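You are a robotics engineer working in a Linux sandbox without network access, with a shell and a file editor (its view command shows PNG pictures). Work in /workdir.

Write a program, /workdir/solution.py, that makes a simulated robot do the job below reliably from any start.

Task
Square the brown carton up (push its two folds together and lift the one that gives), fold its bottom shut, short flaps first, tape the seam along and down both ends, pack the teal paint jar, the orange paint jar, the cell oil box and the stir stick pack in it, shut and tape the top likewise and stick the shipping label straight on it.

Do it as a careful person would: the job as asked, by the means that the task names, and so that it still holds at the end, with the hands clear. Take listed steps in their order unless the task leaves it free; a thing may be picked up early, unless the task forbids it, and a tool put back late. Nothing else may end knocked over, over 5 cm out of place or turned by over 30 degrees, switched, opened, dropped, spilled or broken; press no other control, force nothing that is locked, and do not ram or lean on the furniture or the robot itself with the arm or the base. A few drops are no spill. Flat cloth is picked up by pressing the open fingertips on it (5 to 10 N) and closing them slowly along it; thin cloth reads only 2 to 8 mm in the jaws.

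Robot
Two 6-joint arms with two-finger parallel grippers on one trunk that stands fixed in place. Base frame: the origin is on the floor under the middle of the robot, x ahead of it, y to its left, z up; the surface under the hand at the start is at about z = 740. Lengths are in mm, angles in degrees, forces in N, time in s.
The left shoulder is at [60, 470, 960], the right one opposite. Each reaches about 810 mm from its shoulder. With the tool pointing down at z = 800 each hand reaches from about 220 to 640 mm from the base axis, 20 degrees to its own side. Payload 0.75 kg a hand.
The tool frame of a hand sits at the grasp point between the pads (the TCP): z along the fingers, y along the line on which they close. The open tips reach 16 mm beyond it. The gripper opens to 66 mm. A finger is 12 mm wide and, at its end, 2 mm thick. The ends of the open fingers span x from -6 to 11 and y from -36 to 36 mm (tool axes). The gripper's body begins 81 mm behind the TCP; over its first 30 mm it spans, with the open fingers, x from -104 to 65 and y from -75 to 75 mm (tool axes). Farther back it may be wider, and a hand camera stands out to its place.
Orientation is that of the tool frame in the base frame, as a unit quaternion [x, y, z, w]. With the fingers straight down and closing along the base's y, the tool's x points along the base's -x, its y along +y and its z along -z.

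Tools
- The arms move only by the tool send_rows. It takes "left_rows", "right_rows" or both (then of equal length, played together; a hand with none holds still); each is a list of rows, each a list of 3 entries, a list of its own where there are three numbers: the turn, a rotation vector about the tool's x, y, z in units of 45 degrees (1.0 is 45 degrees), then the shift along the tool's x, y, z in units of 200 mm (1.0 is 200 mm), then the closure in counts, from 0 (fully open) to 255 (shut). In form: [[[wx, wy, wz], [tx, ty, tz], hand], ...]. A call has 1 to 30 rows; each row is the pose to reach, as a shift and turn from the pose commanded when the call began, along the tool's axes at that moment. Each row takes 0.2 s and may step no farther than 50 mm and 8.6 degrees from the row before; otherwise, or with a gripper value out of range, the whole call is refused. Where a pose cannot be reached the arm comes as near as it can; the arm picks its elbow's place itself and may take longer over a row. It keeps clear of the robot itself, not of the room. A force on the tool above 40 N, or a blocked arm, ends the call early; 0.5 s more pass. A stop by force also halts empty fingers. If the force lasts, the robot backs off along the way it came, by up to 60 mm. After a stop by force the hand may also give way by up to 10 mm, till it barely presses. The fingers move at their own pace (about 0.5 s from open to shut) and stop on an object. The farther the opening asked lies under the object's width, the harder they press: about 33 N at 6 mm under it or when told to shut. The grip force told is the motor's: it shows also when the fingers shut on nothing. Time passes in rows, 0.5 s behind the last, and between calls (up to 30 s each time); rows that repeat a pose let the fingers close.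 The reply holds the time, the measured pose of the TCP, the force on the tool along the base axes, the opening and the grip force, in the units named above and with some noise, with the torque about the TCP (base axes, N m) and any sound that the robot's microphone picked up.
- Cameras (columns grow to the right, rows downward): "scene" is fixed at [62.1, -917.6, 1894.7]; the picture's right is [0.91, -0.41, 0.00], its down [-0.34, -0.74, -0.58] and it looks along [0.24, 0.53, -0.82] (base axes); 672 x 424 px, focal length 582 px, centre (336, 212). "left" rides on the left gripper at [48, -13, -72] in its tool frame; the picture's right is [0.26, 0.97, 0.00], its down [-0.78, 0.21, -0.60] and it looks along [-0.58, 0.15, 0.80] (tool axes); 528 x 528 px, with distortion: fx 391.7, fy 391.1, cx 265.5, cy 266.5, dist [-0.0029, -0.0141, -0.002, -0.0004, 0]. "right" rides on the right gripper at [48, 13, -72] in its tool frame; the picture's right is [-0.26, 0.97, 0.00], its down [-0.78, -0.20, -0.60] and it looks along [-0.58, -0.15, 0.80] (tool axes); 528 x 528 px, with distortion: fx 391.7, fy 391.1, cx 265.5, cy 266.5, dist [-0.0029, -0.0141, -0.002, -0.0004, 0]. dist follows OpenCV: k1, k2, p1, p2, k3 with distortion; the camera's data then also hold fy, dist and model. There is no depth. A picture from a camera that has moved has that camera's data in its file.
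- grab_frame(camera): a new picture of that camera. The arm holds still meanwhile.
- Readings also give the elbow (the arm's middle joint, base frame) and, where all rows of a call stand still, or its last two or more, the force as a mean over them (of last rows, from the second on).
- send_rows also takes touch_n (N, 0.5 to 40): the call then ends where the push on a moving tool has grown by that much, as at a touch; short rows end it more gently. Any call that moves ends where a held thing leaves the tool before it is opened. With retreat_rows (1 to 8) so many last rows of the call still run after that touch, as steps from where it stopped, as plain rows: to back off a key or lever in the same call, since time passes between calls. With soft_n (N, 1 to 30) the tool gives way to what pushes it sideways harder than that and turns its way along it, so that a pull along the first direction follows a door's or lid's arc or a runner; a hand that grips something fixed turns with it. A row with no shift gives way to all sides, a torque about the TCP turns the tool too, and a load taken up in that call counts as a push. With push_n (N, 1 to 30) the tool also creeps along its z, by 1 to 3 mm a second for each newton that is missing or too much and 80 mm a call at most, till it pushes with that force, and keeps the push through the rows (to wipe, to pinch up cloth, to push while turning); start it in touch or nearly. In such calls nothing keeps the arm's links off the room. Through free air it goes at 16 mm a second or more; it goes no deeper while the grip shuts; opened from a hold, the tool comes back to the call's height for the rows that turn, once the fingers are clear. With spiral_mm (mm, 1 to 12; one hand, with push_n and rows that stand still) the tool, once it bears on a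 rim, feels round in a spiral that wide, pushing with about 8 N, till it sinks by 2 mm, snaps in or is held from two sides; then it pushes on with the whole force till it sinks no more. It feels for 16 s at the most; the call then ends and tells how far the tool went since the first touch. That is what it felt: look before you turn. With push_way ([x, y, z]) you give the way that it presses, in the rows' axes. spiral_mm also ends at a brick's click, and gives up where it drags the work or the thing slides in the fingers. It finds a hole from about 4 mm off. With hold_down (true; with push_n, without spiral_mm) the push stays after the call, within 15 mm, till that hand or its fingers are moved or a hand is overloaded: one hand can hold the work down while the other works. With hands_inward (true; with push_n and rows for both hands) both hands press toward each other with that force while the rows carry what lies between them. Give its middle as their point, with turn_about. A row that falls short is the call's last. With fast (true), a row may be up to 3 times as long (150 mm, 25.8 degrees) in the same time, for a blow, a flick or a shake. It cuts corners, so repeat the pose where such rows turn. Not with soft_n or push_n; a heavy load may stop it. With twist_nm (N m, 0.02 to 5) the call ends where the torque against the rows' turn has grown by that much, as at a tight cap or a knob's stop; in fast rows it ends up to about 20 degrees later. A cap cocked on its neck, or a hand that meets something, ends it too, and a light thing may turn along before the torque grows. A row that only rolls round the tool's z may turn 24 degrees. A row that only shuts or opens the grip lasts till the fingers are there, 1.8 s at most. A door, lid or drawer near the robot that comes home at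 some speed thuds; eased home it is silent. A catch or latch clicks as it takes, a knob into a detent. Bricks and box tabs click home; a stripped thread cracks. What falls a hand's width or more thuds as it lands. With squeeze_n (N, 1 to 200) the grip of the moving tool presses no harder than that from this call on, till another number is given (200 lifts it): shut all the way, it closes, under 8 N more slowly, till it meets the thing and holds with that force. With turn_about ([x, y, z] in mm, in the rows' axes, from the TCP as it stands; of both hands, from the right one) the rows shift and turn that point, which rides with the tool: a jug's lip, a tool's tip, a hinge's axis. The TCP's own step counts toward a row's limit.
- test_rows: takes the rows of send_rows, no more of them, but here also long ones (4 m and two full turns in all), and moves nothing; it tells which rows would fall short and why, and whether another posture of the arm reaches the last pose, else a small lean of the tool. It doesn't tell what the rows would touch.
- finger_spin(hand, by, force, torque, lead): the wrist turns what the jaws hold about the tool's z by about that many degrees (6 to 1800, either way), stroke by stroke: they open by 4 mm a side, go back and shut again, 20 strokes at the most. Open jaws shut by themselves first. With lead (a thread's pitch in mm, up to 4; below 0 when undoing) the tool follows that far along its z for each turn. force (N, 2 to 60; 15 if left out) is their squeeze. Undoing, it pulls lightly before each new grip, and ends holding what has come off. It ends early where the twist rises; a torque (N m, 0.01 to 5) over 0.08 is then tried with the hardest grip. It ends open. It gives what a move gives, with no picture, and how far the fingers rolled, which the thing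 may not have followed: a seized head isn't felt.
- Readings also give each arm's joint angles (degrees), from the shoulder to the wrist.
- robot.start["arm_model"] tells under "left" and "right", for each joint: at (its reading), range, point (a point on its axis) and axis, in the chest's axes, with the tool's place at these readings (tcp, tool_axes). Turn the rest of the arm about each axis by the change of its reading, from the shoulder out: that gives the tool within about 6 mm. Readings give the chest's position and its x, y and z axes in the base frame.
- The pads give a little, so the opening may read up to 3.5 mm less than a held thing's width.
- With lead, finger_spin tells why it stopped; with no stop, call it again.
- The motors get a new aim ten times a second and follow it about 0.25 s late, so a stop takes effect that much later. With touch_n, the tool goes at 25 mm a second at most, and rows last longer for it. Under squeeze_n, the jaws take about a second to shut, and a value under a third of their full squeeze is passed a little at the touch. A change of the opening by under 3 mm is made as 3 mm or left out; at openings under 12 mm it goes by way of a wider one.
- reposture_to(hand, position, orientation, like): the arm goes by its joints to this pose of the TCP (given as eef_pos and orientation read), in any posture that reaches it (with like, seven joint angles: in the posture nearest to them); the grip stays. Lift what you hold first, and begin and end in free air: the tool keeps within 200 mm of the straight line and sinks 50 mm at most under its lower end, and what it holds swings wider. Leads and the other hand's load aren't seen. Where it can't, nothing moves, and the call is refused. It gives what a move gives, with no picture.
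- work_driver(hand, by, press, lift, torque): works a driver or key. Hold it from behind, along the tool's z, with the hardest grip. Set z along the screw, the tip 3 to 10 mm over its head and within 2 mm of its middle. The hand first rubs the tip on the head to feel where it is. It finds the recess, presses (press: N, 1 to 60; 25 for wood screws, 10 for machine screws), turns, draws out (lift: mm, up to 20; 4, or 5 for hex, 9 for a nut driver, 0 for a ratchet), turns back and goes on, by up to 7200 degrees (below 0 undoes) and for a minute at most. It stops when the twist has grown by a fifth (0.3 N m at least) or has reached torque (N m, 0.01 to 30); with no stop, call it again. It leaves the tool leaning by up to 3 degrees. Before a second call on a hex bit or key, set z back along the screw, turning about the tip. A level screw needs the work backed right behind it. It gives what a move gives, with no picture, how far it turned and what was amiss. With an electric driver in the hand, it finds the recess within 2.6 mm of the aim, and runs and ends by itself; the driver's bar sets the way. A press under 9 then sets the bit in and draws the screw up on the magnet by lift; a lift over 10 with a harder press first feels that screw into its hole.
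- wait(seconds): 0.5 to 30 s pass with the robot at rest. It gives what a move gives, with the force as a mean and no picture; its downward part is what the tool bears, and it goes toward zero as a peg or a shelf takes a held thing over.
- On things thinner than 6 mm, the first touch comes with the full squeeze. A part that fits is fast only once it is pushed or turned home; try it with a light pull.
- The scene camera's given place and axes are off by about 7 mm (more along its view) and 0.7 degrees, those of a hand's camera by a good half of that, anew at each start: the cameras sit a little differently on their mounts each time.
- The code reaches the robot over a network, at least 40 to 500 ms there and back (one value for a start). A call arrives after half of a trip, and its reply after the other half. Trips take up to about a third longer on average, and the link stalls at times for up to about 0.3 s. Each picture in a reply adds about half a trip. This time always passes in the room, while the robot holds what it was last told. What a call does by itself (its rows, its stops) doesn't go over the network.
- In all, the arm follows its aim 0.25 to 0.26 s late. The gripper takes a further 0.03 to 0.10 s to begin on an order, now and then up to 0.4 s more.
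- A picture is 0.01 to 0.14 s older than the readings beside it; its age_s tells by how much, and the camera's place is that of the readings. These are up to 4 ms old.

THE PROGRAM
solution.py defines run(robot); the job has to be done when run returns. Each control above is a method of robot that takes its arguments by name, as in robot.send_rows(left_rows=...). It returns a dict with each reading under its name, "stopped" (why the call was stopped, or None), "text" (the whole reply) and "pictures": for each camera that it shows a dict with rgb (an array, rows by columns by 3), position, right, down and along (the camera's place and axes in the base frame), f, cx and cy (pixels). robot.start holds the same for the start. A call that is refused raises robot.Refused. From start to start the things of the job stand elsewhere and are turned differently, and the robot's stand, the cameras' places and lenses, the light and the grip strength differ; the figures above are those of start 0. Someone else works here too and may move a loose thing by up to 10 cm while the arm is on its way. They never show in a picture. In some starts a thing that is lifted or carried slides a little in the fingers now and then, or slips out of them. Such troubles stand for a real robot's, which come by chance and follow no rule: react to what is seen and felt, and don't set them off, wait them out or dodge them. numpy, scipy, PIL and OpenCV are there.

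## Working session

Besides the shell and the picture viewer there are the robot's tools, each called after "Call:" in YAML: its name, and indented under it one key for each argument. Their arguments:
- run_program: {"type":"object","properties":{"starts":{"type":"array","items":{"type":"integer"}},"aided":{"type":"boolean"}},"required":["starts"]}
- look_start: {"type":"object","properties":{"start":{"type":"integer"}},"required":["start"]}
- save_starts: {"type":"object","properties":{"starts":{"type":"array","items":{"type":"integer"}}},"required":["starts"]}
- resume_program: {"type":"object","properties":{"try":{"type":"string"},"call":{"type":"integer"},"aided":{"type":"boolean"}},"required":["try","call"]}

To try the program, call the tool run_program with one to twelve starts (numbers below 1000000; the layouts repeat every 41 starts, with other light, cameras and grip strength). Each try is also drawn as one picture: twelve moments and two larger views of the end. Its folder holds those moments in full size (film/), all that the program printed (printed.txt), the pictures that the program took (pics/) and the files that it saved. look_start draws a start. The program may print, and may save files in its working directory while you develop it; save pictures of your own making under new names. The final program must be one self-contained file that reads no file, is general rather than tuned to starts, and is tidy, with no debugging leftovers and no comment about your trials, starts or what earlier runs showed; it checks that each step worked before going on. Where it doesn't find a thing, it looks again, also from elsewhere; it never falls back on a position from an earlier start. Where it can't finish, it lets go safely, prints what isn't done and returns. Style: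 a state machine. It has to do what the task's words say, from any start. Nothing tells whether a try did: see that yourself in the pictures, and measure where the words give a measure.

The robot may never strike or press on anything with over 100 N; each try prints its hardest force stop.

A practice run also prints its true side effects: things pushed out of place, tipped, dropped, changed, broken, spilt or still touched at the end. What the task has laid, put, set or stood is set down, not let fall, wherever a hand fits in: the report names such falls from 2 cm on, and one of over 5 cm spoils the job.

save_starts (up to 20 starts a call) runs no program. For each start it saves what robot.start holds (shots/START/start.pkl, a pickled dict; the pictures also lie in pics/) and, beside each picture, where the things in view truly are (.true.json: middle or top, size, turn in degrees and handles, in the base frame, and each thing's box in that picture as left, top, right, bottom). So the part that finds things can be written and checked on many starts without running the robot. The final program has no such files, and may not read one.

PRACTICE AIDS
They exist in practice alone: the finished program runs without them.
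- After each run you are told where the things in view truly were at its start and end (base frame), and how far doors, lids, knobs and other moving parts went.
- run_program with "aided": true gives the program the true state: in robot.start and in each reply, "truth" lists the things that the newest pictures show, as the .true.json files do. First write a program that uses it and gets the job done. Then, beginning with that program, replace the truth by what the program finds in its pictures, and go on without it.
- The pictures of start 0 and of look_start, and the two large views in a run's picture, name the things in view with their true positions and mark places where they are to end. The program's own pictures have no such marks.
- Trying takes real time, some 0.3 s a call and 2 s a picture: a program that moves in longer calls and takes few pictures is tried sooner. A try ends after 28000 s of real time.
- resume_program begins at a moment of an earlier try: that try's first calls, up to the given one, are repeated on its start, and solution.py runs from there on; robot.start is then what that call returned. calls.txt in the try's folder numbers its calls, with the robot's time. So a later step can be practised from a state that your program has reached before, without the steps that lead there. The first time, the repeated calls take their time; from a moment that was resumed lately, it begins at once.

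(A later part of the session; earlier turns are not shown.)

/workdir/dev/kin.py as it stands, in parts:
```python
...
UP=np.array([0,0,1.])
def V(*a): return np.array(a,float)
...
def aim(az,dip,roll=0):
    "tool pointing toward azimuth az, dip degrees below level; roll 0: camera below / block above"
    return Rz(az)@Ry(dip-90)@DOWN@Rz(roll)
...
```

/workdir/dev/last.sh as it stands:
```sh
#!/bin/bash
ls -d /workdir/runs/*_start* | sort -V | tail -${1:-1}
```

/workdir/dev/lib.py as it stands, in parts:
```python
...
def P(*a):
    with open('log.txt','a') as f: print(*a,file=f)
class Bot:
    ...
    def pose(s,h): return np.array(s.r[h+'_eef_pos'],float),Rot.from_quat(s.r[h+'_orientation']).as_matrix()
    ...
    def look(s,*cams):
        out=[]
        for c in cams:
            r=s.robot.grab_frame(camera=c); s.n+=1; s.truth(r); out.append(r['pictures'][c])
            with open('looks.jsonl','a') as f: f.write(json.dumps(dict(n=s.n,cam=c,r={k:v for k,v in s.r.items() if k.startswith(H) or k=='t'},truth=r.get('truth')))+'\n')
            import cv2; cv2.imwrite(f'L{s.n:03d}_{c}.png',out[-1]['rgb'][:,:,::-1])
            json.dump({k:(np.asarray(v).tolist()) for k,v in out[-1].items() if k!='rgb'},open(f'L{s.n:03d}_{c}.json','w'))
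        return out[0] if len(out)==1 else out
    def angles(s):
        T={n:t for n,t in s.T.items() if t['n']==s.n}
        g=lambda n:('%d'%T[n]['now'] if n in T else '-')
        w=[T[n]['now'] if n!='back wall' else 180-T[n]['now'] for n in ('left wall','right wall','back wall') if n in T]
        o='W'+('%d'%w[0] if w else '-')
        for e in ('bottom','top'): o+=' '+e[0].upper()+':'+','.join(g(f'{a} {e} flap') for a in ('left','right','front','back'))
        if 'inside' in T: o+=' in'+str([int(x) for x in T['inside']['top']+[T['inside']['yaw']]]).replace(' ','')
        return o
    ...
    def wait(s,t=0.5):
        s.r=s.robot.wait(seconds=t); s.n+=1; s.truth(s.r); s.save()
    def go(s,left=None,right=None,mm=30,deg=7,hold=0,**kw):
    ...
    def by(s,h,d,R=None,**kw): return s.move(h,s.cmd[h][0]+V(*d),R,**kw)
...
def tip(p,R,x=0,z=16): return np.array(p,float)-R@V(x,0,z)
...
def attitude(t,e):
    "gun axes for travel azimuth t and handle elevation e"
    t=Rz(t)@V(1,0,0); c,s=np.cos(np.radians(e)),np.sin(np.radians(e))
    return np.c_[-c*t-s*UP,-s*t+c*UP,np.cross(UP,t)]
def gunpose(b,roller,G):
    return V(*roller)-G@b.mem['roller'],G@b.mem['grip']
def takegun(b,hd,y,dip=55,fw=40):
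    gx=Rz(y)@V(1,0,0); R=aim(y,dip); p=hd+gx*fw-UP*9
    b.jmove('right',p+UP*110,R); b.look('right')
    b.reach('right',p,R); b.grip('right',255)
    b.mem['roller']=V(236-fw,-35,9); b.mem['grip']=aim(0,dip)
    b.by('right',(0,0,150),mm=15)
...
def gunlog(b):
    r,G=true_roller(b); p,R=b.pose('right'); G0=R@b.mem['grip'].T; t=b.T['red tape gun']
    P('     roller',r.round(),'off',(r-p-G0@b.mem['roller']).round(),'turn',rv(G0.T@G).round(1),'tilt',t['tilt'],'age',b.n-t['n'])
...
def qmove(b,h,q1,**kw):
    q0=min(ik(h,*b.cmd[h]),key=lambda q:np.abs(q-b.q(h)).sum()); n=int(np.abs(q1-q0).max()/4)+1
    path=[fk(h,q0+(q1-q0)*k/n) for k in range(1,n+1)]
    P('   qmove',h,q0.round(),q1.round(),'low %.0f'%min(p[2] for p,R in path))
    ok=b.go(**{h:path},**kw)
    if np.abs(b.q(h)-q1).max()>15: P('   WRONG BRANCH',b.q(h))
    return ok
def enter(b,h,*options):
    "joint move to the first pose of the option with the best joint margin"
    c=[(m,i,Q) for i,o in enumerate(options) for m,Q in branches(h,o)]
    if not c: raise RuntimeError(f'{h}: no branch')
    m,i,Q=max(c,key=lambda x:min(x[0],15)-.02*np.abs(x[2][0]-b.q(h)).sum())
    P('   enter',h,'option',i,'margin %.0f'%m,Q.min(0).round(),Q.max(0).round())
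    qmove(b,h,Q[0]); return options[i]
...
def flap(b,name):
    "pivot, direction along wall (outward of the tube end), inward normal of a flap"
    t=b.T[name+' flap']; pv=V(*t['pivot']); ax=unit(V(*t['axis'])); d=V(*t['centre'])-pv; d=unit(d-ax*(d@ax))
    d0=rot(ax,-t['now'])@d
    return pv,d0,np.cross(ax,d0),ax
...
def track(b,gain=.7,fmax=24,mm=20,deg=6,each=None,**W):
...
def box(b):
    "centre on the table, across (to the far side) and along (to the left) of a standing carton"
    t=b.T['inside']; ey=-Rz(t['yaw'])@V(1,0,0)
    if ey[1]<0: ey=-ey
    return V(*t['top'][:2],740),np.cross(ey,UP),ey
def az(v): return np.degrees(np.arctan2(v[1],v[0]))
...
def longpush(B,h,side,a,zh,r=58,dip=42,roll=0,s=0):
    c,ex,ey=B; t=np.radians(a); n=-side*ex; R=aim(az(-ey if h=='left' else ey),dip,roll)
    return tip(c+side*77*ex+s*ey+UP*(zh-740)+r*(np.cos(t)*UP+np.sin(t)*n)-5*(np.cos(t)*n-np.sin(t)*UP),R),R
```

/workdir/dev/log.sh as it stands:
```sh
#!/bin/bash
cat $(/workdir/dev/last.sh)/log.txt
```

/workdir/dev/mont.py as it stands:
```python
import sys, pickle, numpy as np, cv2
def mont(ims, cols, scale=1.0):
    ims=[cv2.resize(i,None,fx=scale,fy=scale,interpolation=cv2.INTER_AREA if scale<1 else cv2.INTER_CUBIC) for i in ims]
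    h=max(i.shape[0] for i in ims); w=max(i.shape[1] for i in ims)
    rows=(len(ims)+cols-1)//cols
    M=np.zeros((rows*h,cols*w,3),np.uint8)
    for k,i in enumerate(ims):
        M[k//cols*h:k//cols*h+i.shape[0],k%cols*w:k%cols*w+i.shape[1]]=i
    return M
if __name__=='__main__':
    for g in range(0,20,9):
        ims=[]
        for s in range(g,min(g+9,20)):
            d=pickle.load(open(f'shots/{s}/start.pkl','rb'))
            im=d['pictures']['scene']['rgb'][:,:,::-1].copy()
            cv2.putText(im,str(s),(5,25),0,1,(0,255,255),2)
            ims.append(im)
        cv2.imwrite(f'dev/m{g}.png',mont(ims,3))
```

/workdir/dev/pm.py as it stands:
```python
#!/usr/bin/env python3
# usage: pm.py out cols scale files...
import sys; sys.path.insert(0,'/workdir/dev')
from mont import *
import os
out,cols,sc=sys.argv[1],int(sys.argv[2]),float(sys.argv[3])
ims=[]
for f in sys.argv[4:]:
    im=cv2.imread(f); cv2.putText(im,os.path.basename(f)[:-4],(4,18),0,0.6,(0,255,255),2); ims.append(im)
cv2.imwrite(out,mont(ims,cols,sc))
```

```bash
cd /workdir; dev/log.sh | cut -c1-150 | grep -v -e qmove -e enter| tail -44 | sed 's/ T:[^ ]*//'; d=$(dev/last.sh); python3 dev/pm.py dev/a.png 3 0.6 $(ls $d/L*.png | tail -3)
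```

```text
resumed from /workdir/runs/041_start7/states.pkl 139 dist 0.6
#140 r p[ 404 -239  990] e[-1 -2 -9] F[ 1 -2 -4] g0 W87 B:69,86,0,-4 in[359,-136,916,-88] 
#141 l p[272 -46 978] e[-1 -1  6] F[ 1 -2  4] g2 W87 B:69,86,0,-4 in[361,-135,917,-87] 
! (array([ 361., -135.,  740.]), array([ 1. ,  0.1, -0. ]), array([-0.1,  1. ,  0. ])) [356. -32. 917.]
#143 r p[366 -84 978] e[-1 -2  0] F[-6 -7 -4] g0 W87 B:69,86,0,-4 in[361,-135,917,-87] 
#144 r e[3 2 6] F[2 1 4] W87 B:69,86,0,-4 in[361,-135,917,-87] 
#145 r e[2 1 5] F[1 1 5] W87 B:98,86,1,-4 in[360,-135,916,-87] 
#146 r e[-1  1  3] F[1 2 6] W87 B:120,86,1,-4 in[359,-135,915,-87] 
#147 r e[-1  0  1] F[1 1 6] W87 B:134,86,1,-4 in[359,-135,915,-87] 
#148 r e[ 5 -8 -1] F[ -6 -11   7] W87 B:137,86,1,-3 in[364,-133,915,-87] 
#149 r e[ 8 -7 -2] F[ -6 -12   4] W90 B:141,86,1,-4 in[366,-130,914,-86] 
#150 r e[ 3 -3 -1] F[ -4 -12   3] W92 B:149,86,2,-3 in[367,-129,914,-85] 
#151 r e[ 1 -2  0] F[ -4 -14   1] W92 B:156,86,2,-2 in[367,-128,914,-84] 
#152 r p[ 376 -210 1041] e[ 3  4 -2] F[8 6 1] g0 W92 B:86,86,2,-1 in[365,-131,914,-86] 
rest W92 B:86,86,2,-1 in[365,-131,914,-86]
#154 l p[274 -44 975] e[1 1 3] F[ 2 -2  2] g50 W88 B:86,86,1,-1 in[360,-125,911,-85] 
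#155 l p[ 275    2 1025] e[ 2 -3 -7] F[ 5 -8 -1] g50 W88 B:86,86,1,-1 in[360,-125,911,-85] 
#156 l p[ 275    3 1025] e[ 2 -3 -8] F[ 4 -6 -2] g0 W88 B:86,86,1,-1 in[360,-125,911,-85] 
! (array([ 360., -125.,  740.]), array([ 1. ,  0.1, -0. ]), array([-0.1,  1. ,  0. ]))
#158 l p[ 248  -32 1054] e[ 0  3 -2] F[-3  9 -4] g0 W88 B:86,86,1,-1 in[360,-125,911,-85] 
#159 r p[ 463 -156 1056] e[-3 -1  0] F[-9 -5 -3] g0 W88 B:86,86,1,-1 in[360,-125,911,-85] 
#160 l p[ 251 -114  983] e[3 1 7] F[ 0 -1  4] g0 W88 B:86,86,1,-1 in[360,-125,911,-85] 
#160 r p[467 -77 982] e[ 1 -1  5] F[2 0 4] g0 W88 B:86,86,1,-1 in[360,-125,911,-85] 
#161 l e[-8 -1 -3] F[-4  6  1] r e[  4  -3 -13] F[11  4  0] W88 B:86,86,1,0 in[359,-125,911,-85] 
#162 l e[-7  1 -6] F[-6 10 -2] r e[ 4 -3 -4] F[13  5 -1] W92 B:86,86,5,2 in[356,-133,913,-94] 
#163 l e[-9 -1 -2] F[-9 11 -1] r e[ 6 -5  0] F[15  4 -1] W92 B:86,86,10,8 in[358,-132,917,-95] 
#164 l e[-7 -5 -1] F[-3 -2  1] r e[ 3 -4 -1] F[15  5 -1] W91 B:86,86,18,14 in[350,-130,918,-102] 
#165 l e[-15  -8  -6] F[ -1 -11   1] r e[ 3 -2  3] F[15  5 -1] W88 B:86,86,23,14 in[346,-129,917,-103] 
#166 l e[-9 -4 -1] F[ -1 -12   1] r e[1 0 4] F[16  5  1] W88 B:86,86,29,25 in[347,-127,911,-102] 
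#167 l e[4 6 5] F[-7  4  0] r e[1 0 5] F[13  4  4] W88 B:87,87,43,35 in[347,-126,911,-103] 
#168 l e[26 15  5] F[-5  8  0] r e[-16   8  -3] F[7 5 0] W88 B:87,86,20,13 in[297,-111,911,-102] 
#169 l e[11  6  1] F[-6  9  0] r e[-6  3 -2] F[ 7  6 -1] W88 B:87,86,20,13 in[297,-111,911,-102] 
#170 l e[4 1 6] F[-1  1  3] r e[-2  2  3] F[9 6 2] W88 B:86,86,20,14 in[297,-111,911,-102] 
#171 l e[-1 -1  4] F[-3  3  3] r e[ 2  2 12] F[ 8  5 10] W88 B:86,86,20,17 in[301,-111,911,-103] 
#172 l e[-3 -4 11] F[-1  2 10] r e[ 6  3 22] F[10  6 23] W88 B:86,86,19,19 in[304,-112,911,-104] 
#173 l e[-3 -4 16] F[-2  3 19] W89 B:86,86,19,19 in[304,-113,911,-104] 
#174 l e[-3 -5 16] F[ 0 -2 26] W89 B:86,86,19,19 in[304,-114,911,-104] 
#176 l p[ 337  -88 1003] e[  2   2 -22] F[ 1 -1 -5] g0 W88 B:86,86,21,13 in[296,-110,911,-106] 
#176 r p[ 383 -103 1026] e[ -1   0 -10] F[ 0  1 -4] g0 W88 B:86,86,21,13 in[296,-110,911,-106] 
rest W88 B:86,86,21,13 in[296,-110,911,-106]
```

View /workdir/dev/a.png

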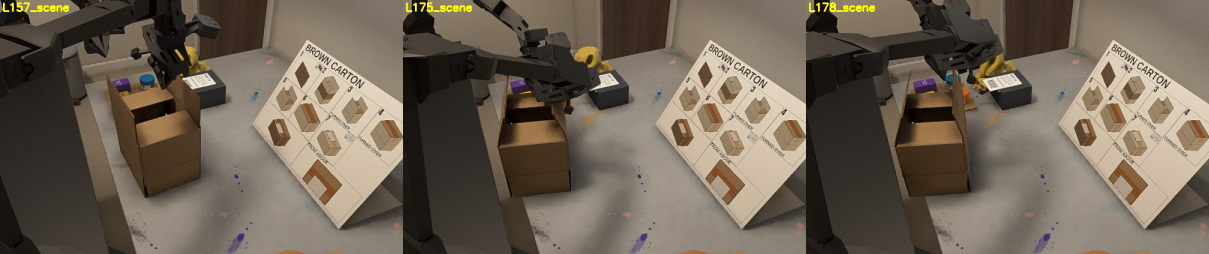

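```bash
cd /workdir
python3 - <<'E'
s=open('/workdir/dev/lib.py').read()
s=s.replace("R=aim(az(-ey if h=='left' else ey),dip,roll)\n    return tip(c+side","R=aim(az(-ey if h=='left' else ey)+30,dip,roll)\n    return tip(c+side")
open('/workdir/dev/lib.py','w').write(s)
E
cat > solution.py <<'E'
import sys; sys.path.insert(0,'/workdir/dev')
from lib import *
def run(robot):
    b=Bot(robot); X=V(1,0,0); Y=V(0,1,0)
    b.look('scene'); c,ex,ey=B=box(b); P('!',B)
    side={'left':-1,'right':1}
    L=lambda h,a: longpush(B,h,side[h],a,918,s=20,r=np.interp(a,[0,40],[52,44]),dip=45)
    for h,sg in (('left',1),('right',-1)): enter(b,h,[(L(h,-30)[0]+UP*80+Y*80*sg,L(h,0)[1]),L(h,-30),L(h,90)])
    b.go(**{h:[(L(h,-30)[0]+UP*70,L(h,0)[1]),L(h,-30)] for h in H})
    track(b,**{h:[L(h,a) for a in (-20,-10,0,10,20,30,40,50,60,70,80,90,100,105)] for h in H})
    b.look('scene')
    b.go(**{h:(b.pose(h)[0]+UP*90,None) for h in H},mm=10); b.wait(2); P('rest',b.angles())
    b.by('right',(0,-200,30))
    b.look('scene'); c,ex,ey=B=box(b); P('!',B)
    R=aim(az(-ey),40); T=lambda z:(tip(c+ey*40+UP*(178+z),R),R)
    b.go(left=(*T(80),0))
    track(b,left=[T(z) for z in (60,45,35,25,15,5,0,-5,-10)],fmax=26)
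    b.look('scene')
E
python3 dev/dry.py 042_start7 156
```

```text
DRY OK
! (array([ 360., -125.,  740.]), array([ 1. ,  0.1, -0. ]), array([-0.1,  1. ,  0. ]))
   enter left option 0 margin 39 [ 69.   8.  80. -29.  26.  30.] [ 77.  31.  93. -22.  38.  41.]
   qmove left [ 53.   5. 112.  87.  32.  78.] [ 75.   8.  93. -23.  38.  32.] low 1008
   enter right option 0 margin 22 [  19.   31.   49.   44.   78. -109.] [ 30.  44.  81.  46. 104. -98.]
   qmove right [35.  5. 88.  9. 82. 31.] [ 19.  35.  51.  45. 104. -98.] low 1043
! (array([ 360., -125.,  740.]), array([ 1. ,  0.1, -0. ]), array([-0.1,  1. ,  0. ]))
```

Call:
resume_program:
  try: "042_start7"
  call: 156
  aided: true

```text
start 7: the program ran to its end; ended at 352 s after 35 calls; force stops 0; side effects: kit box back bottom is still touched; kit box front bottom is still touched; picture: runs/043_start7/film.png
truly, at the start (base frame, mm): brown carton middle [393.0, -88.0, 742.0], turned -87.0 degrees; teal paint jar middle [440.0, 258.0, 769.0], turned -91.0 degrees; brown carton inside top [349.0, -90.0, 818.0], turned -87.0 degrees; orange paint jar middle [438.0, 158.0, 769.0], turned -91.0 degrees; cell oil box middle [341.0, 275.0, 766.0], turned -91.0 degrees; stir stick pack middle [339.0, 172.0, 761.0], turned -91.0 degrees; shipping label middle [576.0, 122.0, 815.0], turned -91.0 degrees; order board middle [384.0, 209.0, 744.0], turned -91.0 degrees; brown carton left bottom flap middle [307.0, -62.0, 748.0], turned to 0.0 degrees (shut 90.0, open 0.0); brown carton front bottom flap middle [305.0, -92.0, 742.0], turned to 0.0 degrees (shut 90.0, open 0.0); brown carton left wall middle [392.0, -58.0, 748.0], turned to 2.0 degrees (shut 90.0, open 0.0); brown carton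 back bottom flap middle [312.0, -242.0, 751.0], turned to 0.0 degrees (shut 90.0, open 0.0); brown carton back wall middle [401.0, -238.0, 751.0], turned to 178.0 degrees (shut 90.0, open 0.0); brown carton left top flap middle [477.0, -53.0, 748.0], turned to 0.0 degrees (shut 90.0, open 0.0); brown carton front top flap middle [482.0, -83.0, 742.0], turned to 0.0 degrees (shut 90.0, open 0.0); brown carton right bottom flap middle [318.0, -272.0, 744.0], turned to -0.0 degrees (shut 90.0, open 0.0)
truly, at the end (base frame, mm): brown carton middle [275.0, -118.0, 866.0], turned -92.0 degrees; teal paint jar middle [440.0, 258.0, 769.0], turned -91.0 degrees; brown carton inside top [351.0, -121.0, 911.0], turned -92.0 degrees; orange paint jar middle [439.0, 158.0, 769.0], turned -91.0 degrees; cell oil box middle [341.0, 275.0, 766.0], turned -91.0 degrees; stir stick pack middle [339.0, 172.0, 761.0], turned -91.0 degrees; shipping label middle [576.0, 122.0, 815.0], turned -91.0 degrees; brown carton left bottom flap middle [352.0, -55.0, 913.0], turned to 90.0 degrees (shut 90.0, open 0.0); brown carton back bottom flap middle [390.0, -128.0, 917.0], turned to 90.3 degrees (shut 90.0, open 0.0); brown carton front bottom flap middle [313.0, -119.0, 920.0], turned to 85.7 degrees (shut 90.0, open 0.0); brown carton left wall middle [355.0, -17.0, 866.0], turned to 87.5 degrees (shut 90.0, open 0.0); brown carton back wall middle [428.0, -130.0, 866.0], turned to 92.5 degrees (shut 90.0, open 0.0); brown carton right bottom flap middle [350.0, -193.0, 913.0], turned to 90.0 degrees (shut 90.0, open 0.0); brown carton left top flap middle [356.0, -16.0, 782.0], turned to -1.3 degrees (shut 90.0, open 0.0); brown carton right wall middle [347.0, -231.0, 866.0],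 turned to 87.5 degrees (shut 90.0, open 0.0); brown carton back top flap middle [427.0, -130.0, 778.0], turned to 0.7 degrees (shut 90.0, open 0.0)
truly, parts that move: brown carton left bottom flap turns from 90 (shut) to 0 (open) degrees: 0 at the start, 0 to 156.1 on the way, 90 at the end; brown carton front bottom flap turns from 90 (shut) to 0 (open) degrees: 0 at the start, 0 to 90.6 on the way, 85.7 at the end; brown carton left wall turns from 90 (shut) to 0 (open) degrees: 2 at the start, 2 to 92.4 on the way, 87.5 at the end; brown carton back bottom flap turns from 90 (shut) to 0 (open) degrees: 0 at the start, -4.5 to 90.6 on the way, 90.3 at the end; brown carton back wall turns from 90 (shut) to 0 (open) degrees: 178 at the start, 87.6 to 178 on the way, 92.5 at the end; brown carton left top flap turns from 90 (shut) to 0 (open) degrees: 0 at the start, -1.3 to 0 on the way, -1.3 at the end; brown carton front top flap turns from 90 (shut) to 0 (open) degrees: 0 at the start, -0.8 to 1.3 on the way, 1 at the end; brown carton right bottom flap turns from 90 (shut) to 0 (open) degrees: -0 at the start, -0 to 95.5 on the way, 90 at the end
```

```bash
cd /workdir; dev/log.sh | cut -c1-150 | grep -v -e qmove -e enter| tail -34 | sed 's/ T:[^ ]*//'; d=$(dev/last.sh); python3 dev/pm.py dev/a.png 3 0.6 $(ls $d/L*.png | tail -3)
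```

```text
#158 l p[ 244  -22 1050] e[-1  3 -2] F[-2  8 -2] g0 W88 B:86,86,1,-1 in[360,-125,911,-85] 
#159 r p[ 462 -184 1052] e[-1 -1  1] F[-13  -5  -4] g0 W88 B:86,86,1,-1 in[360,-125,911,-85] 
#160 r p[ 471 -185 1053] e[-1  0  1] F[-14  -4  -4] g0 W88 B:86,86,1,-1 in[360,-125,911,-85] 
#161 l p[ 245 -107  976] e[ 1 -2  4] F[ 1 -2  4] g0 W88 B:86,86,1,-1 in[360,-125,911,-85] 
#161 r p[ 472 -104  977] e[1 1 6] F[3 2 3] g0 W88 B:86,86,1,-1 in[360,-125,911,-85] 
#162 l e[ 0  2 -6] F[ 0 -6  1] r e[  1  -2 -18] F[15  8 -1] W88 B:86,86,1,-1 in[360,-125,911,-85] 
#163 l e[-3  3 -9] F[-2  4 -4] r e[ 0  0 -3] F[15  9  0] W88 B:86,86,1,-1 in[361,-124,911,-85] 
#164 l e[-7  1 -6] F[-4  3 -4] r e[ 2 -3 -1] F[16  8  0] W88 B:86,86,3,1 in[361,-125,911,-87] 
#165 l e[-8 -1  3] F[-5  6 -3] r e[ 5 -6  2] F[17  8  3] W88 B:86,86,7,7 in[362,-126,913,-88] 
#166 l e[-16  -4   8] F[-8 11 -1] r e[ 8 -6  3] F[18  5  2] W87 B:86,86,8,10 in[360,-128,912,-87] 
#167 l e[-14  -8   7] F[-10  10   2] r e[ 7 -6  6] F[17  4  5] W88 B:86,86,20,16 in[359,-130,911,-87] 
#168 l e[-9 -7  7] F[-10   5   5] r e[ 3 -3  5] F[17  3  6] W88 B:86,86,35,30 in[358,-130,911,-87] 
#169 l e[-6 -5  5] F[-8 -2  7] r e[ 2 -2  6] F[16  2  7] W89 B:87,87,51,41 in[358,-129,911,-88] 
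#170 l e[8 1 2] F[-6 -2  7] r e[-1  0  1] F[15  1  6] W88 B:88,88,71,63 in[359,-127,911,-89] 
#171 l e[22 11  1] F[-3 -4  6] r e[-7  5  3] F[10  0  7] W89 B:89,89,82,70 in[350,-123,911,-92] 
#172 l e[19 10 -2] F[-3  2  6] r e[-6  5  4] F[11  2  7] W89 B:89,89,90,79 in[350,-123,911,-92] 
#173 l e[19  9  6] F[-2  5  9] r e[-4  5 11] F[ 3 -1 14] W90 B:90,90,90,80 in[351,-124,911,-92] 
#174 l e[18  5 13] F[ 1  5 15] r e[-3  5 11] F[ 6 -1 22] W90 B:91,91,90,90 in[353,-125,911,-92] 
#175 l e[-10  -9  17] F[ 0 -4 19] r e[-3  8 15] F[ 1  0 26] W90 B:94,95,90,90 in[353,-125,911,-92] 
#177 l p[ 307 -108 1009] e[ -2   0 -21] F[ 0 -1 -5] g0 W87 B:88,88,50,48 in[351,-121,911,-92] 
#177 r p[ 397 -105 1016] e[  2  -1 -12] F[ 1  0 -4] g0 W87 B:88,88,50,48 in[351,-121,911,-92] 
rest W87 B:88,88,50,48 in[351,-121,911,-92]
#179 r p[ 398 -303 1054] e[ 3  0 -4] F[10  2  2] g0 W87 B:88,88,50,48 in[351,-121,911,-92] 
! (array([ 351., -121.,  740.]), array([ 1., -0.,  0.]), array([0., 1., 0.]))
#181 l p[ 351  -68 1007] e[-2  1 -1] F[-8  9 -1] g66 W87 B:88,88,50,48 in[351,-121,911,-92] 
#182 l e[-1 -3  8] F[ 2 -2  5] W87 B:88,88,50,48 in[351,-121,911,-92] 
#183 l e[0 0 1] F[ 1 -2  3] W87 B:88,88,50,48 in[351,-121,911,-92] 
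#184 l e[0 1 4] F[ 1 -2  4] W87 B:88,88,51,49 in[351,-121,911,-92] 
#185 l e[2 1 4] F[ 1 -1  7] W87 B:88,88,60,57 in[351,-121,911,-92] 
#186 l e[4 0 4] F[ 3 -2  7] W87 B:89,89,69,67 in[351,-121,911,-92] 
#187 l e[ 4 -1  7] F[ 4 -2 10] W87 B:89,89,77,77 in[351,-121,911,-92] 
#188 l e[-4 -4  5] F[ 2 -3 12] W87 B:89,89,82,88 in[351,-121,911,-92] 
#189 l e[-4 -4  9] F[-1  1 15] W87 B:90,90,84,90 in[351,-121,911,-92] 
#190 l e[ 2 -2 13] F[ 3  0 20] W87 B:90,90,85,90 in[351,-121,911,-92] 
```

View /workdir/dev/a.png

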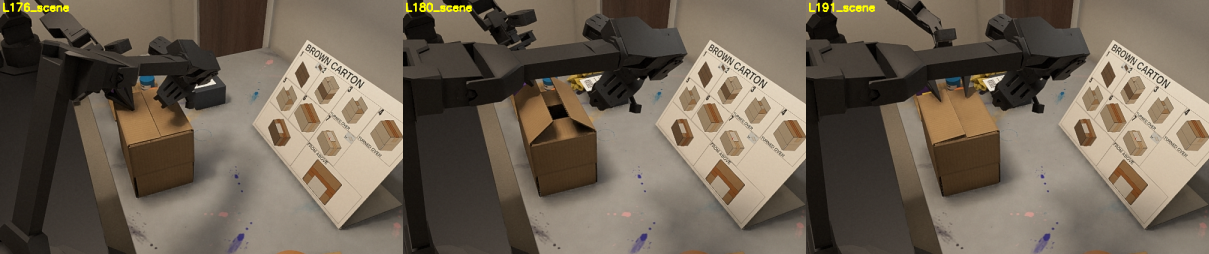

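```bash
cd /workdir
cat > solution.py <<'E'
import sys; sys.path.insert(0,'/workdir/dev')
from lib import *
def run(robot):
    b=Bot(robot); X=V(1,0,0); Y=V(0,1,0)
    c,ex,ey=B=box(b)
    enter(b,'right',[(V(400,-560,960),aim(-12,70))]); b.look('right')
    t=b.T['red tape gun']; P(t)
    takegun(b,V(*t['handles'][0]),t['yaw'])
    b.look('scene'); gunlog(b)
    G=lambda e: attitude(az(ey),e)
    S=c-ey*108.5+UP*178
    pre=gunpose(b,S-ey*60-UP*45,G(75))
    enter(b,'right',[(pre[0]-Y*80+UP*30,pre[1]),pre,gunpose(b,S+ey*90+UP*12,G(60))])
    b.go(right=pre); track(b,right=[pre,pre]); b.look('scene','left'); gunlog(b)
E
python3 dev/dry.py 043_start7 190 | cut -c1-200
```

```text
DRY OK
   enter right option 0 margin 55 [-16. -10. 123.   2.  47.  -4.] [-16. -10. 123.   2.  47.  -4.]
   qmove right [   8.   13.   84.   38.  105. -114.] [-16. -10. 123.   2.  47.  -4.] low 960
   enter right option 0 margin 31 [  49.  -30.   63.  -60.   62. -125.] [  73.   25.  127.  -56.   95. -104.]
   qmove right [-22. -10. 138.  19.  19. -27.] [  49.  -30.  127.  -56.   62. -118.] low 922
```

```bash
cd /workdir; python3 - <<'E'
s=open('/workdir/dev/lib.py').read()
s=s.replace("""    P('   qmove',h,q0.round(),q1.round(),'low %.0f'%min(p[2] for p,R in path))""","""    P('   qmove',h,q0.round(),q1.round(),'low %.0f'%min(p[2] for p,R in path))
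    if h=='right' and 'roller' in b.mem: P('!  roller path',[(p+R@b.mem['grip'].T@b.mem['roller']).round().astype(int).tolist() for p,R in path[::max(1,n//5)]])""")
open('/workdir/dev/lib.py','w').write(s)
E
sed -i "s/    b.look('scene'); gunlog(b)$/    b.by('right',(-30,0,150)); b.look('scene'); gunlog(b)/" solution.py; python3 dev/dry.py 043_start7 190 | cut -c1-200
```

```text
DRY OK
   enter right option 0 margin 55 [-16. -10. 123.   2.  47.  -4.] [-16. -10. 123.   2.  47.  -4.]
   qmove right [   8.   13.   84.   38.  105. -114.] [-16. -10. 123.   2.  47.  -4.] low 960
   enter right option 0 margin 31 [  49.  -30.   63.  -60.   62. -125.] [  73.   25.  127.  -56.   95. -104.]
   qmove right [-25. -27. 121.  10.  52. -17.] [  49.  -30.  127.  -56.   62. -118.] low 1055
!  roller path [[560, -630, 1073], [560, -476, 1035], [502, -361, 979], [421, -314, 925], [359, -328, 894], [345, -369, 903]]
```

Call:
resume_program:
  try: "043_start7"
  call: 190
  aided: true

```text
start 7: the program ran to its end; ended at 386 s after 17 calls; force stops 2, the hardest at 58 N; side effects: kit box back bottom is still touched; kit box front bottom is still touched; picture: runs/044_start7/film.png
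truly, at the start (base frame, mm): brown carton middle [393.0, -88.0, 742.0], turned -87.0 degrees; teal paint jar middle [440.0, 258.0, 769.0], turned -91.0 degrees; brown carton inside top [349.0, -90.0, 818.0], turned -87.0 degrees; orange paint jar middle [438.0, 158.0, 769.0], turned -91.0 degrees; cell oil box middle [341.0, 275.0, 766.0], turned -91.0 degrees; stir stick pack middle [339.0, 172.0, 761.0], turned -91.0 degrees; shipping label middle [576.0, 122.0, 815.0], turned -91.0 degrees; order board middle [384.0, 209.0, 744.0], turned -91.0 degrees; brown carton left bottom flap middle [307.0, -62.0, 748.0], turned to 0.0 degrees (shut 90.0, open 0.0); brown carton front bottom flap middle [305.0, -92.0, 742.0], turned to 0.0 degrees (shut 90.0, open 0.0); brown carton left wall middle [392.0, -58.0, 748.0], turned to 2.0 degrees (shut 90.0, open 0.0); brown carton back bottom flap middle [312.0, -242.0, 751.0], turned to 0.0 degrees (shut 90.0, open 0.0); brown carton back wall middle [401.0, -238.0, 751.0], turned to 178.0 degrees (shut 90.0, open 0.0); brown carton left top flap middle [477.0, -53.0, 748.0], turned to 0.0 degrees (shut 90.0, open 0.0); brown carton front top flap middle [482.0, -83.0, 742.0], turned to 0.0 degrees (shut 90.0, open 0.0); brown carton right bottom flap middle [318.0, -272.0, 744.0], turned to -0.0 degrees (shut 90.0, open 0.0)
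truly, at the end (base frame, mm): brown carton middle [275.0, -118.0, 866.0], turned -92.0 degrees; teal paint jar middle [440.0, 258.0, 769.0], turned -91.0 degrees; brown carton inside top [351.0, -121.0, 911.0], turned -92.0 degrees; cell oil box middle [341.0, 275.0, 766.0], turned -91.0 degrees; shipping label middle [576.0, 122.0, 815.0], turned -91.0 degrees; brown carton left bottom flap middle [352.0, -55.0, 914.0], turned to 89.5 degrees (shut 90.0, open 0.0); brown carton back bottom flap middle [390.0, -129.0, 921.0], turned to 83.6 degrees (shut 90.0, open 0.0); brown carton front bottom flap middle [312.0, -119.0, 923.0], turned to 80.7 degrees (shut 90.0, open 0.0); brown carton left wall middle [355.0, -17.0, 866.0], turned to 87.5 degrees (shut 90.0, open 0.0); brown carton back wall middle [428.0, -130.0, 866.0], turned to 92.5 degrees (shut 90.0, open 0.0); brown carton right bottom flap middle [350.0, -193.0, 914.0], turned to 89.5 degrees (shut 90.0, open 0.0); brown carton right wall middle [347.0, -231.0, 866.0], turned to 87.5 degrees (shut 90.0, open 0.0); brown carton back top flap middle [427.0, -130.0, 778.0], turned to 0.7 degrees (shut 90.0, open 0.0); brown carton front top flap middle [275.0, -118.0, 778.0], turned to 1.0 degrees (shut 90.0, open 0.0); brown carton right top flap middle [347.0, -230.0, 782.0], turned to 0.9 degrees (shut 90.0, open 0.0); order board middle [384.0, 209.0, 744.0], turned -91.0 degrees
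truly, parts that move: brown carton left bottom flap turns from 90 (shut) to 0 (open) degrees: 0 at the start, 0 to 94.6 on the way, 89.5 at the end; brown carton front bottom flap turns from 90 (shut) to 0 (open) degrees: 0 at the start, 0 to 90.6 on the way, 80.7 at the end; brown carton left wall turns from 90 (shut) to 0 (open) degrees: 2 at the start, 2 to 90.5 on the way, 87.5 at the end; brown carton back bottom flap turns from 90 (shut) to 0 (open) degrees: 0 at the start, -1.8 to 90.6 on the way, 83.6 at the end; brown carton back wall turns from 90 (shut) to 0 (open) degrees: 178 at the start, 89.5 to 178 on the way, 92.5 at the end; brown carton left top flap turns from 90 (shut) to 0 (open) degrees: 0 at the start, -1.3 to 0 on the way, -1.3 at the end; brown carton front top flap turns from 90 (shut) to 0 (open) degrees: 0 at the start, -0.8 to 1.3 on the way, 1 at the end; brown carton right bottom flap turns from 90 (shut) to 0 (open) degrees: -0 at the start, -0 to 95.5 on the way, 89.5 at the end
```

```bash
cd /workdir; dev/log.sh | cut -c1-250 | grep -v -e qmove -e enter| tail -34 | sed 's/ T:[^ ]*//'; d=$(dev/last.sh); python3 dev/pm.py dev/a.png 2 0.9 $(ls $d/L*.png | tail -2)
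```

```text
resumed from /workdir/runs/043_start7/states.pkl 190 dist 0.7
#191 r p[ 401 -556  955] e[ 1  4 -5] F[ 8 -2  1] g0 W87 B:90,90,85,90 in[351,-121,911,-92] 
{'name': 'red tape gun', 'centre': [453.0, -581.0, 777.0], 'size': [307.0, 125.0, 58.0], 'yaw': -12.0, 'tilt': 0, 'foot_top_z': [748.0, 806.0], 'handles': [[358.0, -578.0, 777.0]], 'n': 179}
#193 r p[ 399 -581  879] e[2 5 1] F[ 0 -2  3] g0 W87 B:90,90,85,90 in[351,-121,911,-92] 
#195 r p[ 417 -586  816] e[0 0 0] F[4 0 2] g0 W87 B:89,89,83,86 in[351,-121,911,-92] stopped in row 4 (right hand): the force on the tool passed its limit 
#196 r p[ 423 -590  816] e[0 0 0] F[1 1 2] g0 W87 B:89,89,81,84 in[351,-121,911,-92] stopped in row 2 (right hand): the force on the tool passed its limit 
#197 r p[ 423 -590  816] e[0 0 0] F[-1  1  1] g0 W87 B:89,89,80,83 in[351,-121,911,-92] 
#198 r p[ 418 -586  953] e[ -4   3 -13] F[ 1  0 -6] g0 W87 B:89,89,80,83 in[351,-121,911,-92] 
#199 r p[ 392 -589 1103] e[ -1   0 -13] F[ 1 -1 -5] g0 W87 B:89,89,80,83 in[351,-121,911,-92] 
     roller [ 602. -679.  779.] off [  25.  -23. -353.] turn [-0.7  5.6 -5.7] tilt 0 age 0
!  roller path [[585, -624, 1143], [579, -460, 1084], [512, -343, 1008], [422, -302, 938], [358, -329, 899]]
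#201 r p[ 378 -443 1076] e[ 1  0 -3] F[6 1 3] g0 W87 B:89,89,80,83 in[351,-121,911,-92] 
#202 r p[ 355 -352 1098] e[ 1  0 -3] F[3 2 0] g0 W87 B:89,89,80,83 in[351,-121,911,-92] 
#203 r p[ 349 -276 1066] e[-6 -3 -6] F[-3 -5 -3] g0 W87 B:89,89,80,83 in[351,-121,911,-92] 
#204 r e[ 1  0 -1] F[-4 -5 -2] W87 B:89,89,80,83 in[351,-121,911,-92] 
#205 r e[1 1 0] F[-1 -1 -1] W87 B:89,89,80,83 in[351,-121,911,-92] 
     roller [ 610. -596.  701.] off [ 262. -308. -172.] turn [-57.7  69.   47.3] tilt 0 age 5
```

View /workdir/dev/a.png

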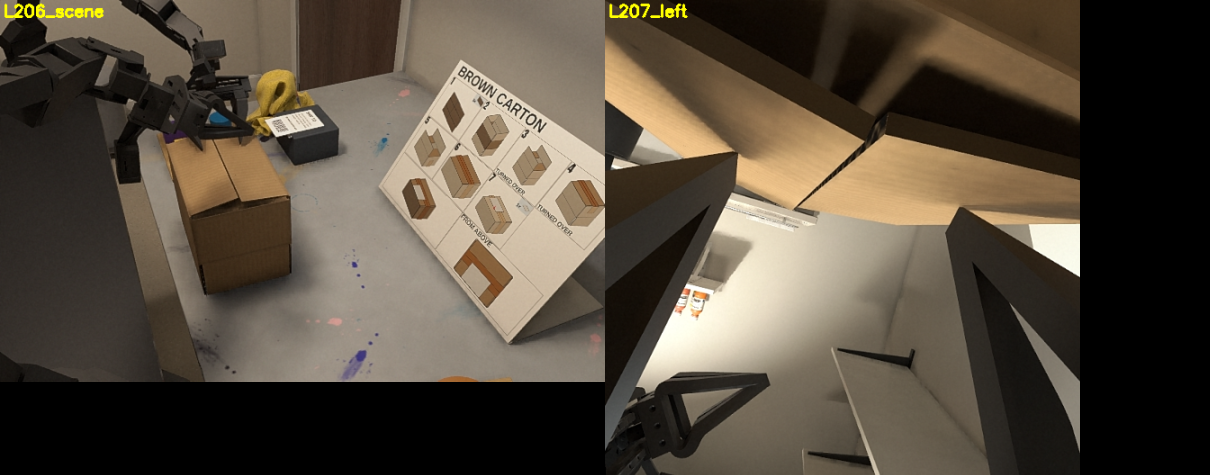

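```bash
cd /workdir; sed -i "s/    enter(b,'right',\[(V(400,-560,960)/    b.g['right']=0; enter(b,'right',[(V(400,-560,960)/" solution.py; grep -n "b.g\[" solution.py
```

```text
6:    b.g['right']=0; enter(b,'right',[(V(400,-560,960),aim(-12,70))]); b.look('right')
```

Call:
resume_program:
  try: "043_start7"
  call: 190
  aided: true

```text
start 7: the program ran to its end; ended at 386 s after 17 calls; force stops 0; side effects: kit box back bottom is still touched; kit box front bottom is still touched; kit gun is still touched; picture: runs/045_start7/film.png
truly, at the start (base frame, mm): brown carton middle [393.0, -88.0, 742.0], turned -87.0 degrees; teal paint jar middle [440.0, 258.0, 769.0], turned -91.0 degrees; brown carton inside top [349.0, -90.0, 818.0], turned -87.0 degrees; orange paint jar middle [438.0, 158.0, 769.0], turned -91.0 degrees; cell oil box middle [341.0, 275.0, 766.0], turned -91.0 degrees; stir stick pack middle [339.0, 172.0, 761.0], turned -91.0 degrees; shipping label middle [576.0, 122.0, 815.0], turned -91.0 degrees; order board middle [384.0, 209.0, 744.0], turned -91.0 degrees; brown carton left bottom flap middle [307.0, -62.0, 748.0], turned to 0.0 degrees (shut 90.0, open 0.0); brown carton front bottom flap middle [305.0, -92.0, 742.0], turned to 0.0 degrees (shut 90.0, open 0.0); brown carton left wall middle [392.0, -58.0, 748.0], turned to 2.0 degrees (shut 90.0, open 0.0); brown carton back bottom flap middle [312.0, -242.0, 751.0], turned to 0.0 degrees (shut 90.0, open 0.0); brown carton back wall middle [401.0, -238.0, 751.0], turned to 178.0 degrees (shut 90.0, open 0.0); brown carton left top flap middle [477.0, -53.0, 748.0], turned to 0.0 degrees (shut 90.0, open 0.0); brown carton front top flap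 middle [482.0, -83.0, 742.0], turned to 0.0 degrees (shut 90.0, open 0.0); brown carton right bottom flap middle [318.0, -272.0, 744.0], turned to -0.0 degrees (shut 90.0, open 0.0)
truly, at the end (base frame, mm): brown carton middle [275.0, -118.0, 866.0], turned -92.0 degrees; teal paint jar middle [440.0, 258.0, 769.0], turned -91.0 degrees; brown carton inside top [351.0, -121.0, 911.0], turned -92.0 degrees; cell oil box middle [341.0, 275.0, 766.0], turned -91.0 degrees; stir stick pack middle [339.0, 172.0, 761.0], turned -91.0 degrees; shipping label middle [576.0, 122.0, 815.0], turned -91.0 degrees; brown carton left bottom flap middle [352.0, -55.0, 913.0], turned to 90.0 degrees (shut 90.0, open 0.0); brown carton back bottom flap middle [390.0, -129.0, 917.0], turned to 90.3 degrees (shut 90.0, open 0.0); brown carton front bottom flap middle [313.0, -119.0, 920.0], turned to 85.9 degrees (shut 90.0, open 0.0); brown carton left wall middle [355.0, -17.0, 866.0], turned to 87.5 degrees (shut 90.0, open 0.0); red tape gun middle [338.0, -298.0, 1015.0], turned -92.0 degrees; brown carton back wall middle [428.0, -130.0, 866.0], turned to 92.5 degrees (shut 90.0, open 0.0); brown carton right bottom flap middle [350.0, -193.0, 913.0], turned to 90.0 degrees (shut 90.0, open 0.0); brown carton right wall middle [347.0, -231.0, 866.0], turned to 87.5 degrees (shut 90.0, open 0.0); brown carton back top flap middle [427.0, -130.0, 778.0], turned to 0.7 degrees (shut 90.0, open 0.0); brown carton front top flap middle [275.0, -118.0, 778.0], turned to 1.0 degrees (shut 90.0, open 0.0)
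truly, parts that move: brown carton left bottom flap turns from 90 (shut) to 0 (open) degrees: 0 at the start, 0 to 90 on the way, 90 at the end; brown carton front bottom flap turns from 90 (shut) to 0 (open) degrees: 0 at the start, 0 to 85.9 on the way, 85.9 at the end; brown carton left wall turns from 90 (shut) to 0 (open) degrees: 2 at the start, 2 to 87.5 on the way, 87.5 at the end; brown carton back bottom flap turns from 90 (shut) to 0 (open) degrees: 0 at the start, 0 to 90.3 on the way, 90.3 at the end; brown carton back wall turns from 90 (shut) to 0 (open) degrees: 178 at the start, 92.5 to 178 on the way, 92.5 at the end; brown carton left top flap turns from 90 (shut) to 0 (open) degrees: 0 at the start, 0 to 0 on the way, 0 at the end; brown carton front top flap turns from 90 (shut) to 0 (open) degrees: 0 at the start, 0 to 1 on the way, 1 at the end; brown carton right bottom flap turns from 90 (shut) to 0 (open) degrees: -0 at the start, -0 to 90 on the way, 90 at the end
```

```bash
cd /workdir; dev/log.sh | cut -c1-250 | grep -v -e qmove -e enter -e name| tail -12 | sed 's/ T:[^ ]*//'; d=$(dev/last.sh); python3 dev/pm.py dev/a.png 2 0.9 $(ls $d/L*.png | tail -2)
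```

```text
#196 r p[ 400 -581  770] e[ 4 11  4] F[-9  6 20] g66 W87 B:90,90,85,90 in[351,-121,911,-92] 
#197 r p[ 402 -582  770] e[ 6 11  5] F[-3  4 14] g22 W87 B:90,90,85,90 in[351,-121,911,-92] 
#198 r p[ 389 -584  898] e[ -7   9 -18] F[  1   1 -11] g22 W87 B:90,90,85,90 in[351,-121,911,-92] 
#199 r p[ 361 -592 1046] e[ -4   1 -19] F[ 1 -1 -9] g22 W87 B:90,90,85,90 in[351,-121,911,-92] 
     roller [ 557. -662. 1062.] off [10.  2. 16.] turn [ 0.6 -3.1  2.3] tilt 1 age 0
!  roller path [[559, -635, 1069], [560, -480, 1031], [502, -365, 976], [421, -317, 923], [360, -330, 893], [345, -369, 903]]
#201 r p[ 367 -458 1055] e[-1  0 -6] F[ 3  0 -3] g22 W87 B:90,-,85,90 
#202 r p[ 353 -352 1097] e[-1  1 -5] F[ 5  4 -1] g22 W87 B:90,-,85,90 
#203 r p[ 347 -276 1066] e[-7 -3 -5] F[-1 -6 -7] g22 W87 B:90,-,85,90 
#204 r e[ 0  0 -1] F[-5 -5 -6] W87 B:90,-,85,90 
#205 r e[1 0 0] F[-2 -6 -6] W87 B:90,-,85,90 
     roller [ 339. -288.  864.] off [-8.  1. -9.] turn [-0.   0.2  1.3] tilt 89 age 0
```

View /workdir/dev/a.png

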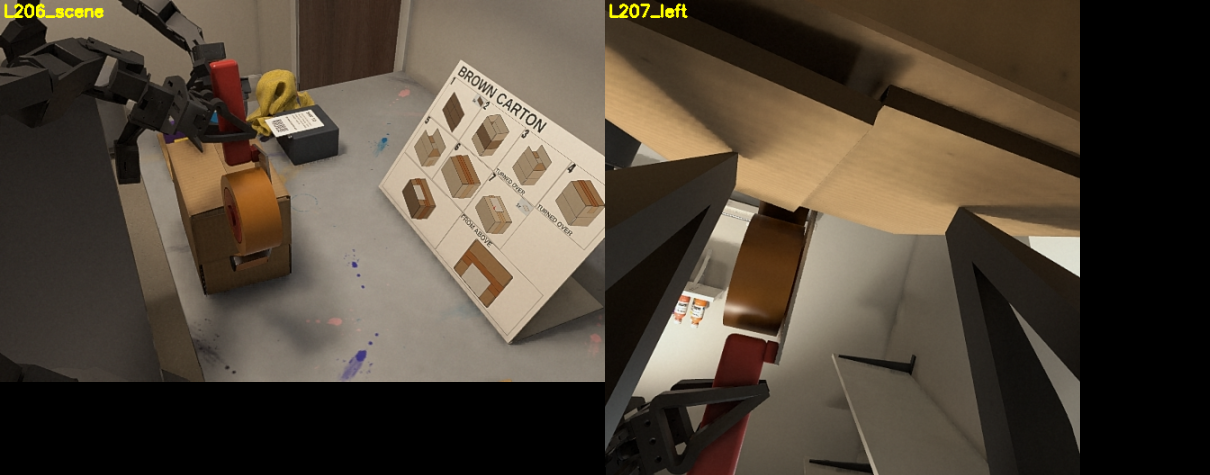

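```bash
cd /workdir; cat > solution.py <<'E'
import sys; sys.path.insert(0,'/workdir/dev')
from lib import *
def run(robot):
    b=Bot(robot); X=V(1,0,0); Y=V(0,1,0)
    c,ex,ey=B=box(b)
    G=lambda e: attitude(az(ey),e)
    S=c-ey*110+UP*178+V(8,0,9)
    def step(s,z,e):
        track(b,right=[gunpose(b,S+ey*s+UP*z,G(e))],fmax=30); b.look('scene'); gunlog(b)
    step(-20,-45,75); step(-8,-45,75); step(4,-45,75); step(4,-25,75); step(4,-5,72); step(8,5,68); step(25,4,62); step(50,4,60); step(75,4,60)
    b.look('left')
E
python3 dev/dry.py 045_start7 205 | cut -c1-200
```

```text
DRY OK
```

Call:
resume_program:
  try: "045_start7"
  call: 205
  aided: true

```text
start 7: the program ran to its end; ended at 398 s after 19 calls; force stops 0; side effects: kit box back bottom is still touched; kit gun is still touched; picture: runs/046_start7/film.png
truly, at the start (base frame, mm): brown carton middle [393.0, -88.0, 742.0], turned -87.0 degrees; teal paint jar middle [440.0, 258.0, 769.0], turned -91.0 degrees; brown carton inside top [349.0, -90.0, 818.0], turned -87.0 degrees; orange paint jar middle [438.0, 158.0, 769.0], turned -91.0 degrees; cell oil box middle [341.0, 275.0, 766.0], turned -91.0 degrees; stir stick pack middle [339.0, 172.0, 761.0], turned -91.0 degrees; shipping label middle [576.0, 122.0, 815.0], turned -91.0 degrees; order board middle [384.0, 209.0, 744.0], turned -91.0 degrees; brown carton left bottom flap middle [307.0, -62.0, 748.0], turned to 0.0 degrees (shut 90.0, open 0.0); brown carton front bottom flap middle [305.0, -92.0, 742.0], turned to 0.0 degrees (shut 90.0, open 0.0); brown carton left wall middle [392.0, -58.0, 748.0], turned to 2.0 degrees (shut 90.0, open 0.0); brown carton back bottom flap middle [312.0, -242.0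, 751.0], turned to 0.0 degrees (shut 90.0, open 0.0); brown carton back wall middle [401.0, -238.0, 751.0], turned to 178.0 degrees (shut 90.0, open 0.0); brown carton left top flap middle [477.0, -53.0, 748.0], turned to 0.0 degrees (shut 90.0, open 0.0); brown carton front top flap middle [482.0, -83.0, 742.0], turned to 0.0 degrees (shut 90.0, open 0.0); brown carton right bottom flap middle [318.0, -272.0, 744.0], turned to -0.0 degrees (shut 90.0, open 0.0)
truly, at the end (base frame, mm): brown carton middle [275.0, -118.0, 866.0], turned -92.0 degrees; brown carton inside top [352.0, -121.0, 911.0], turned -92.0 degrees; cell oil box middle [341.0, 275.0, 766.0], turned -91.0 degrees; stir stick pack middle [339.0, 172.0, 761.0], turned -91.0 degrees; shipping label middle [576.0, 122.0, 815.0], turned -91.0 degrees; brown carton left bottom flap middle [353.0, -55.0, 913.0], turned to 90.0 degrees (shut 90.0, open 0.0); brown carton back bottom flap middle [390.0, -128.0, 917.0], turned to 90.3 degrees (shut 90.0, open 0.0); brown carton front bottom flap middle [313.0, -119.0, 917.0], turned to 89.5 degrees (shut 90.0, open 0.0); brown carton left wall middle [356.0, -17.0, 866.0], turned to 87.5 degrees (shut 90.0, open 0.0); red tape gun middle [353.0, -133.0, 1076.0], turned -90.0 degrees; brown carton back wall middle [428.0, -130.0, 866.0], turned to 92.5 degrees (shut 90.0, open 0.0); brown carton right bottom flap middle [350.0, -193.0, 913.0], turned to 90.0 degrees (shut 90.0, open 0.0); brown carton right wall middle [348.0, -231.0, 866.0], turned to 87.5 degrees (shut 90.0, open 0.0); brown carton back top flap middle [428.0, -130.0, 778.0], turned to 0.7 degrees (shut 90.0, open 0.0); brown carton front top flap middle [275.0, -118.0, 778.0], turned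 to 0.9 degrees (shut 90.0, open 0.0); brown carton right top flap middle [347.0, -230.0, 782.0], turned to 0.9 degrees (shut 90.0, open 0.0)
truly, parts that move: brown carton left bottom flap turns from 90 (shut) to 0 (open) degrees: 0 at the start, 0 to 90 on the way, 90 at the end; brown carton front bottom flap turns from 90 (shut) to 0 (open) degrees: 0 at the start, 0 to 89.8 on the way, 89.5 at the end; brown carton left wall turns from 90 (shut) to 0 (open) degrees: 2 at the start, 2 to 87.5 on the way, 87.5 at the end; brown carton back bottom flap turns from 90 (shut) to 0 (open) degrees: 0 at the start, 0 to 90.3 on the way, 90.3 at the end; brown carton back wall turns from 90 (shut) to 0 (open) degrees: 178 at the start, 92.5 to 178 on the way, 92.5 at the end; brown carton left top flap turns from 90 (shut) to 0 (open) degrees: 0 at the start, 0 to 0 on the way, 0 at the end; brown carton front top flap turns from 90 (shut) to 0 (open) degrees: 0 at the start, 0 to 1 on the way, 0.9 at the end; brown carton right bottom flap turns from 90 (shut) to 0 (open) degrees: -0 at the start, -0 to 90 on the way, 90 at the end
```

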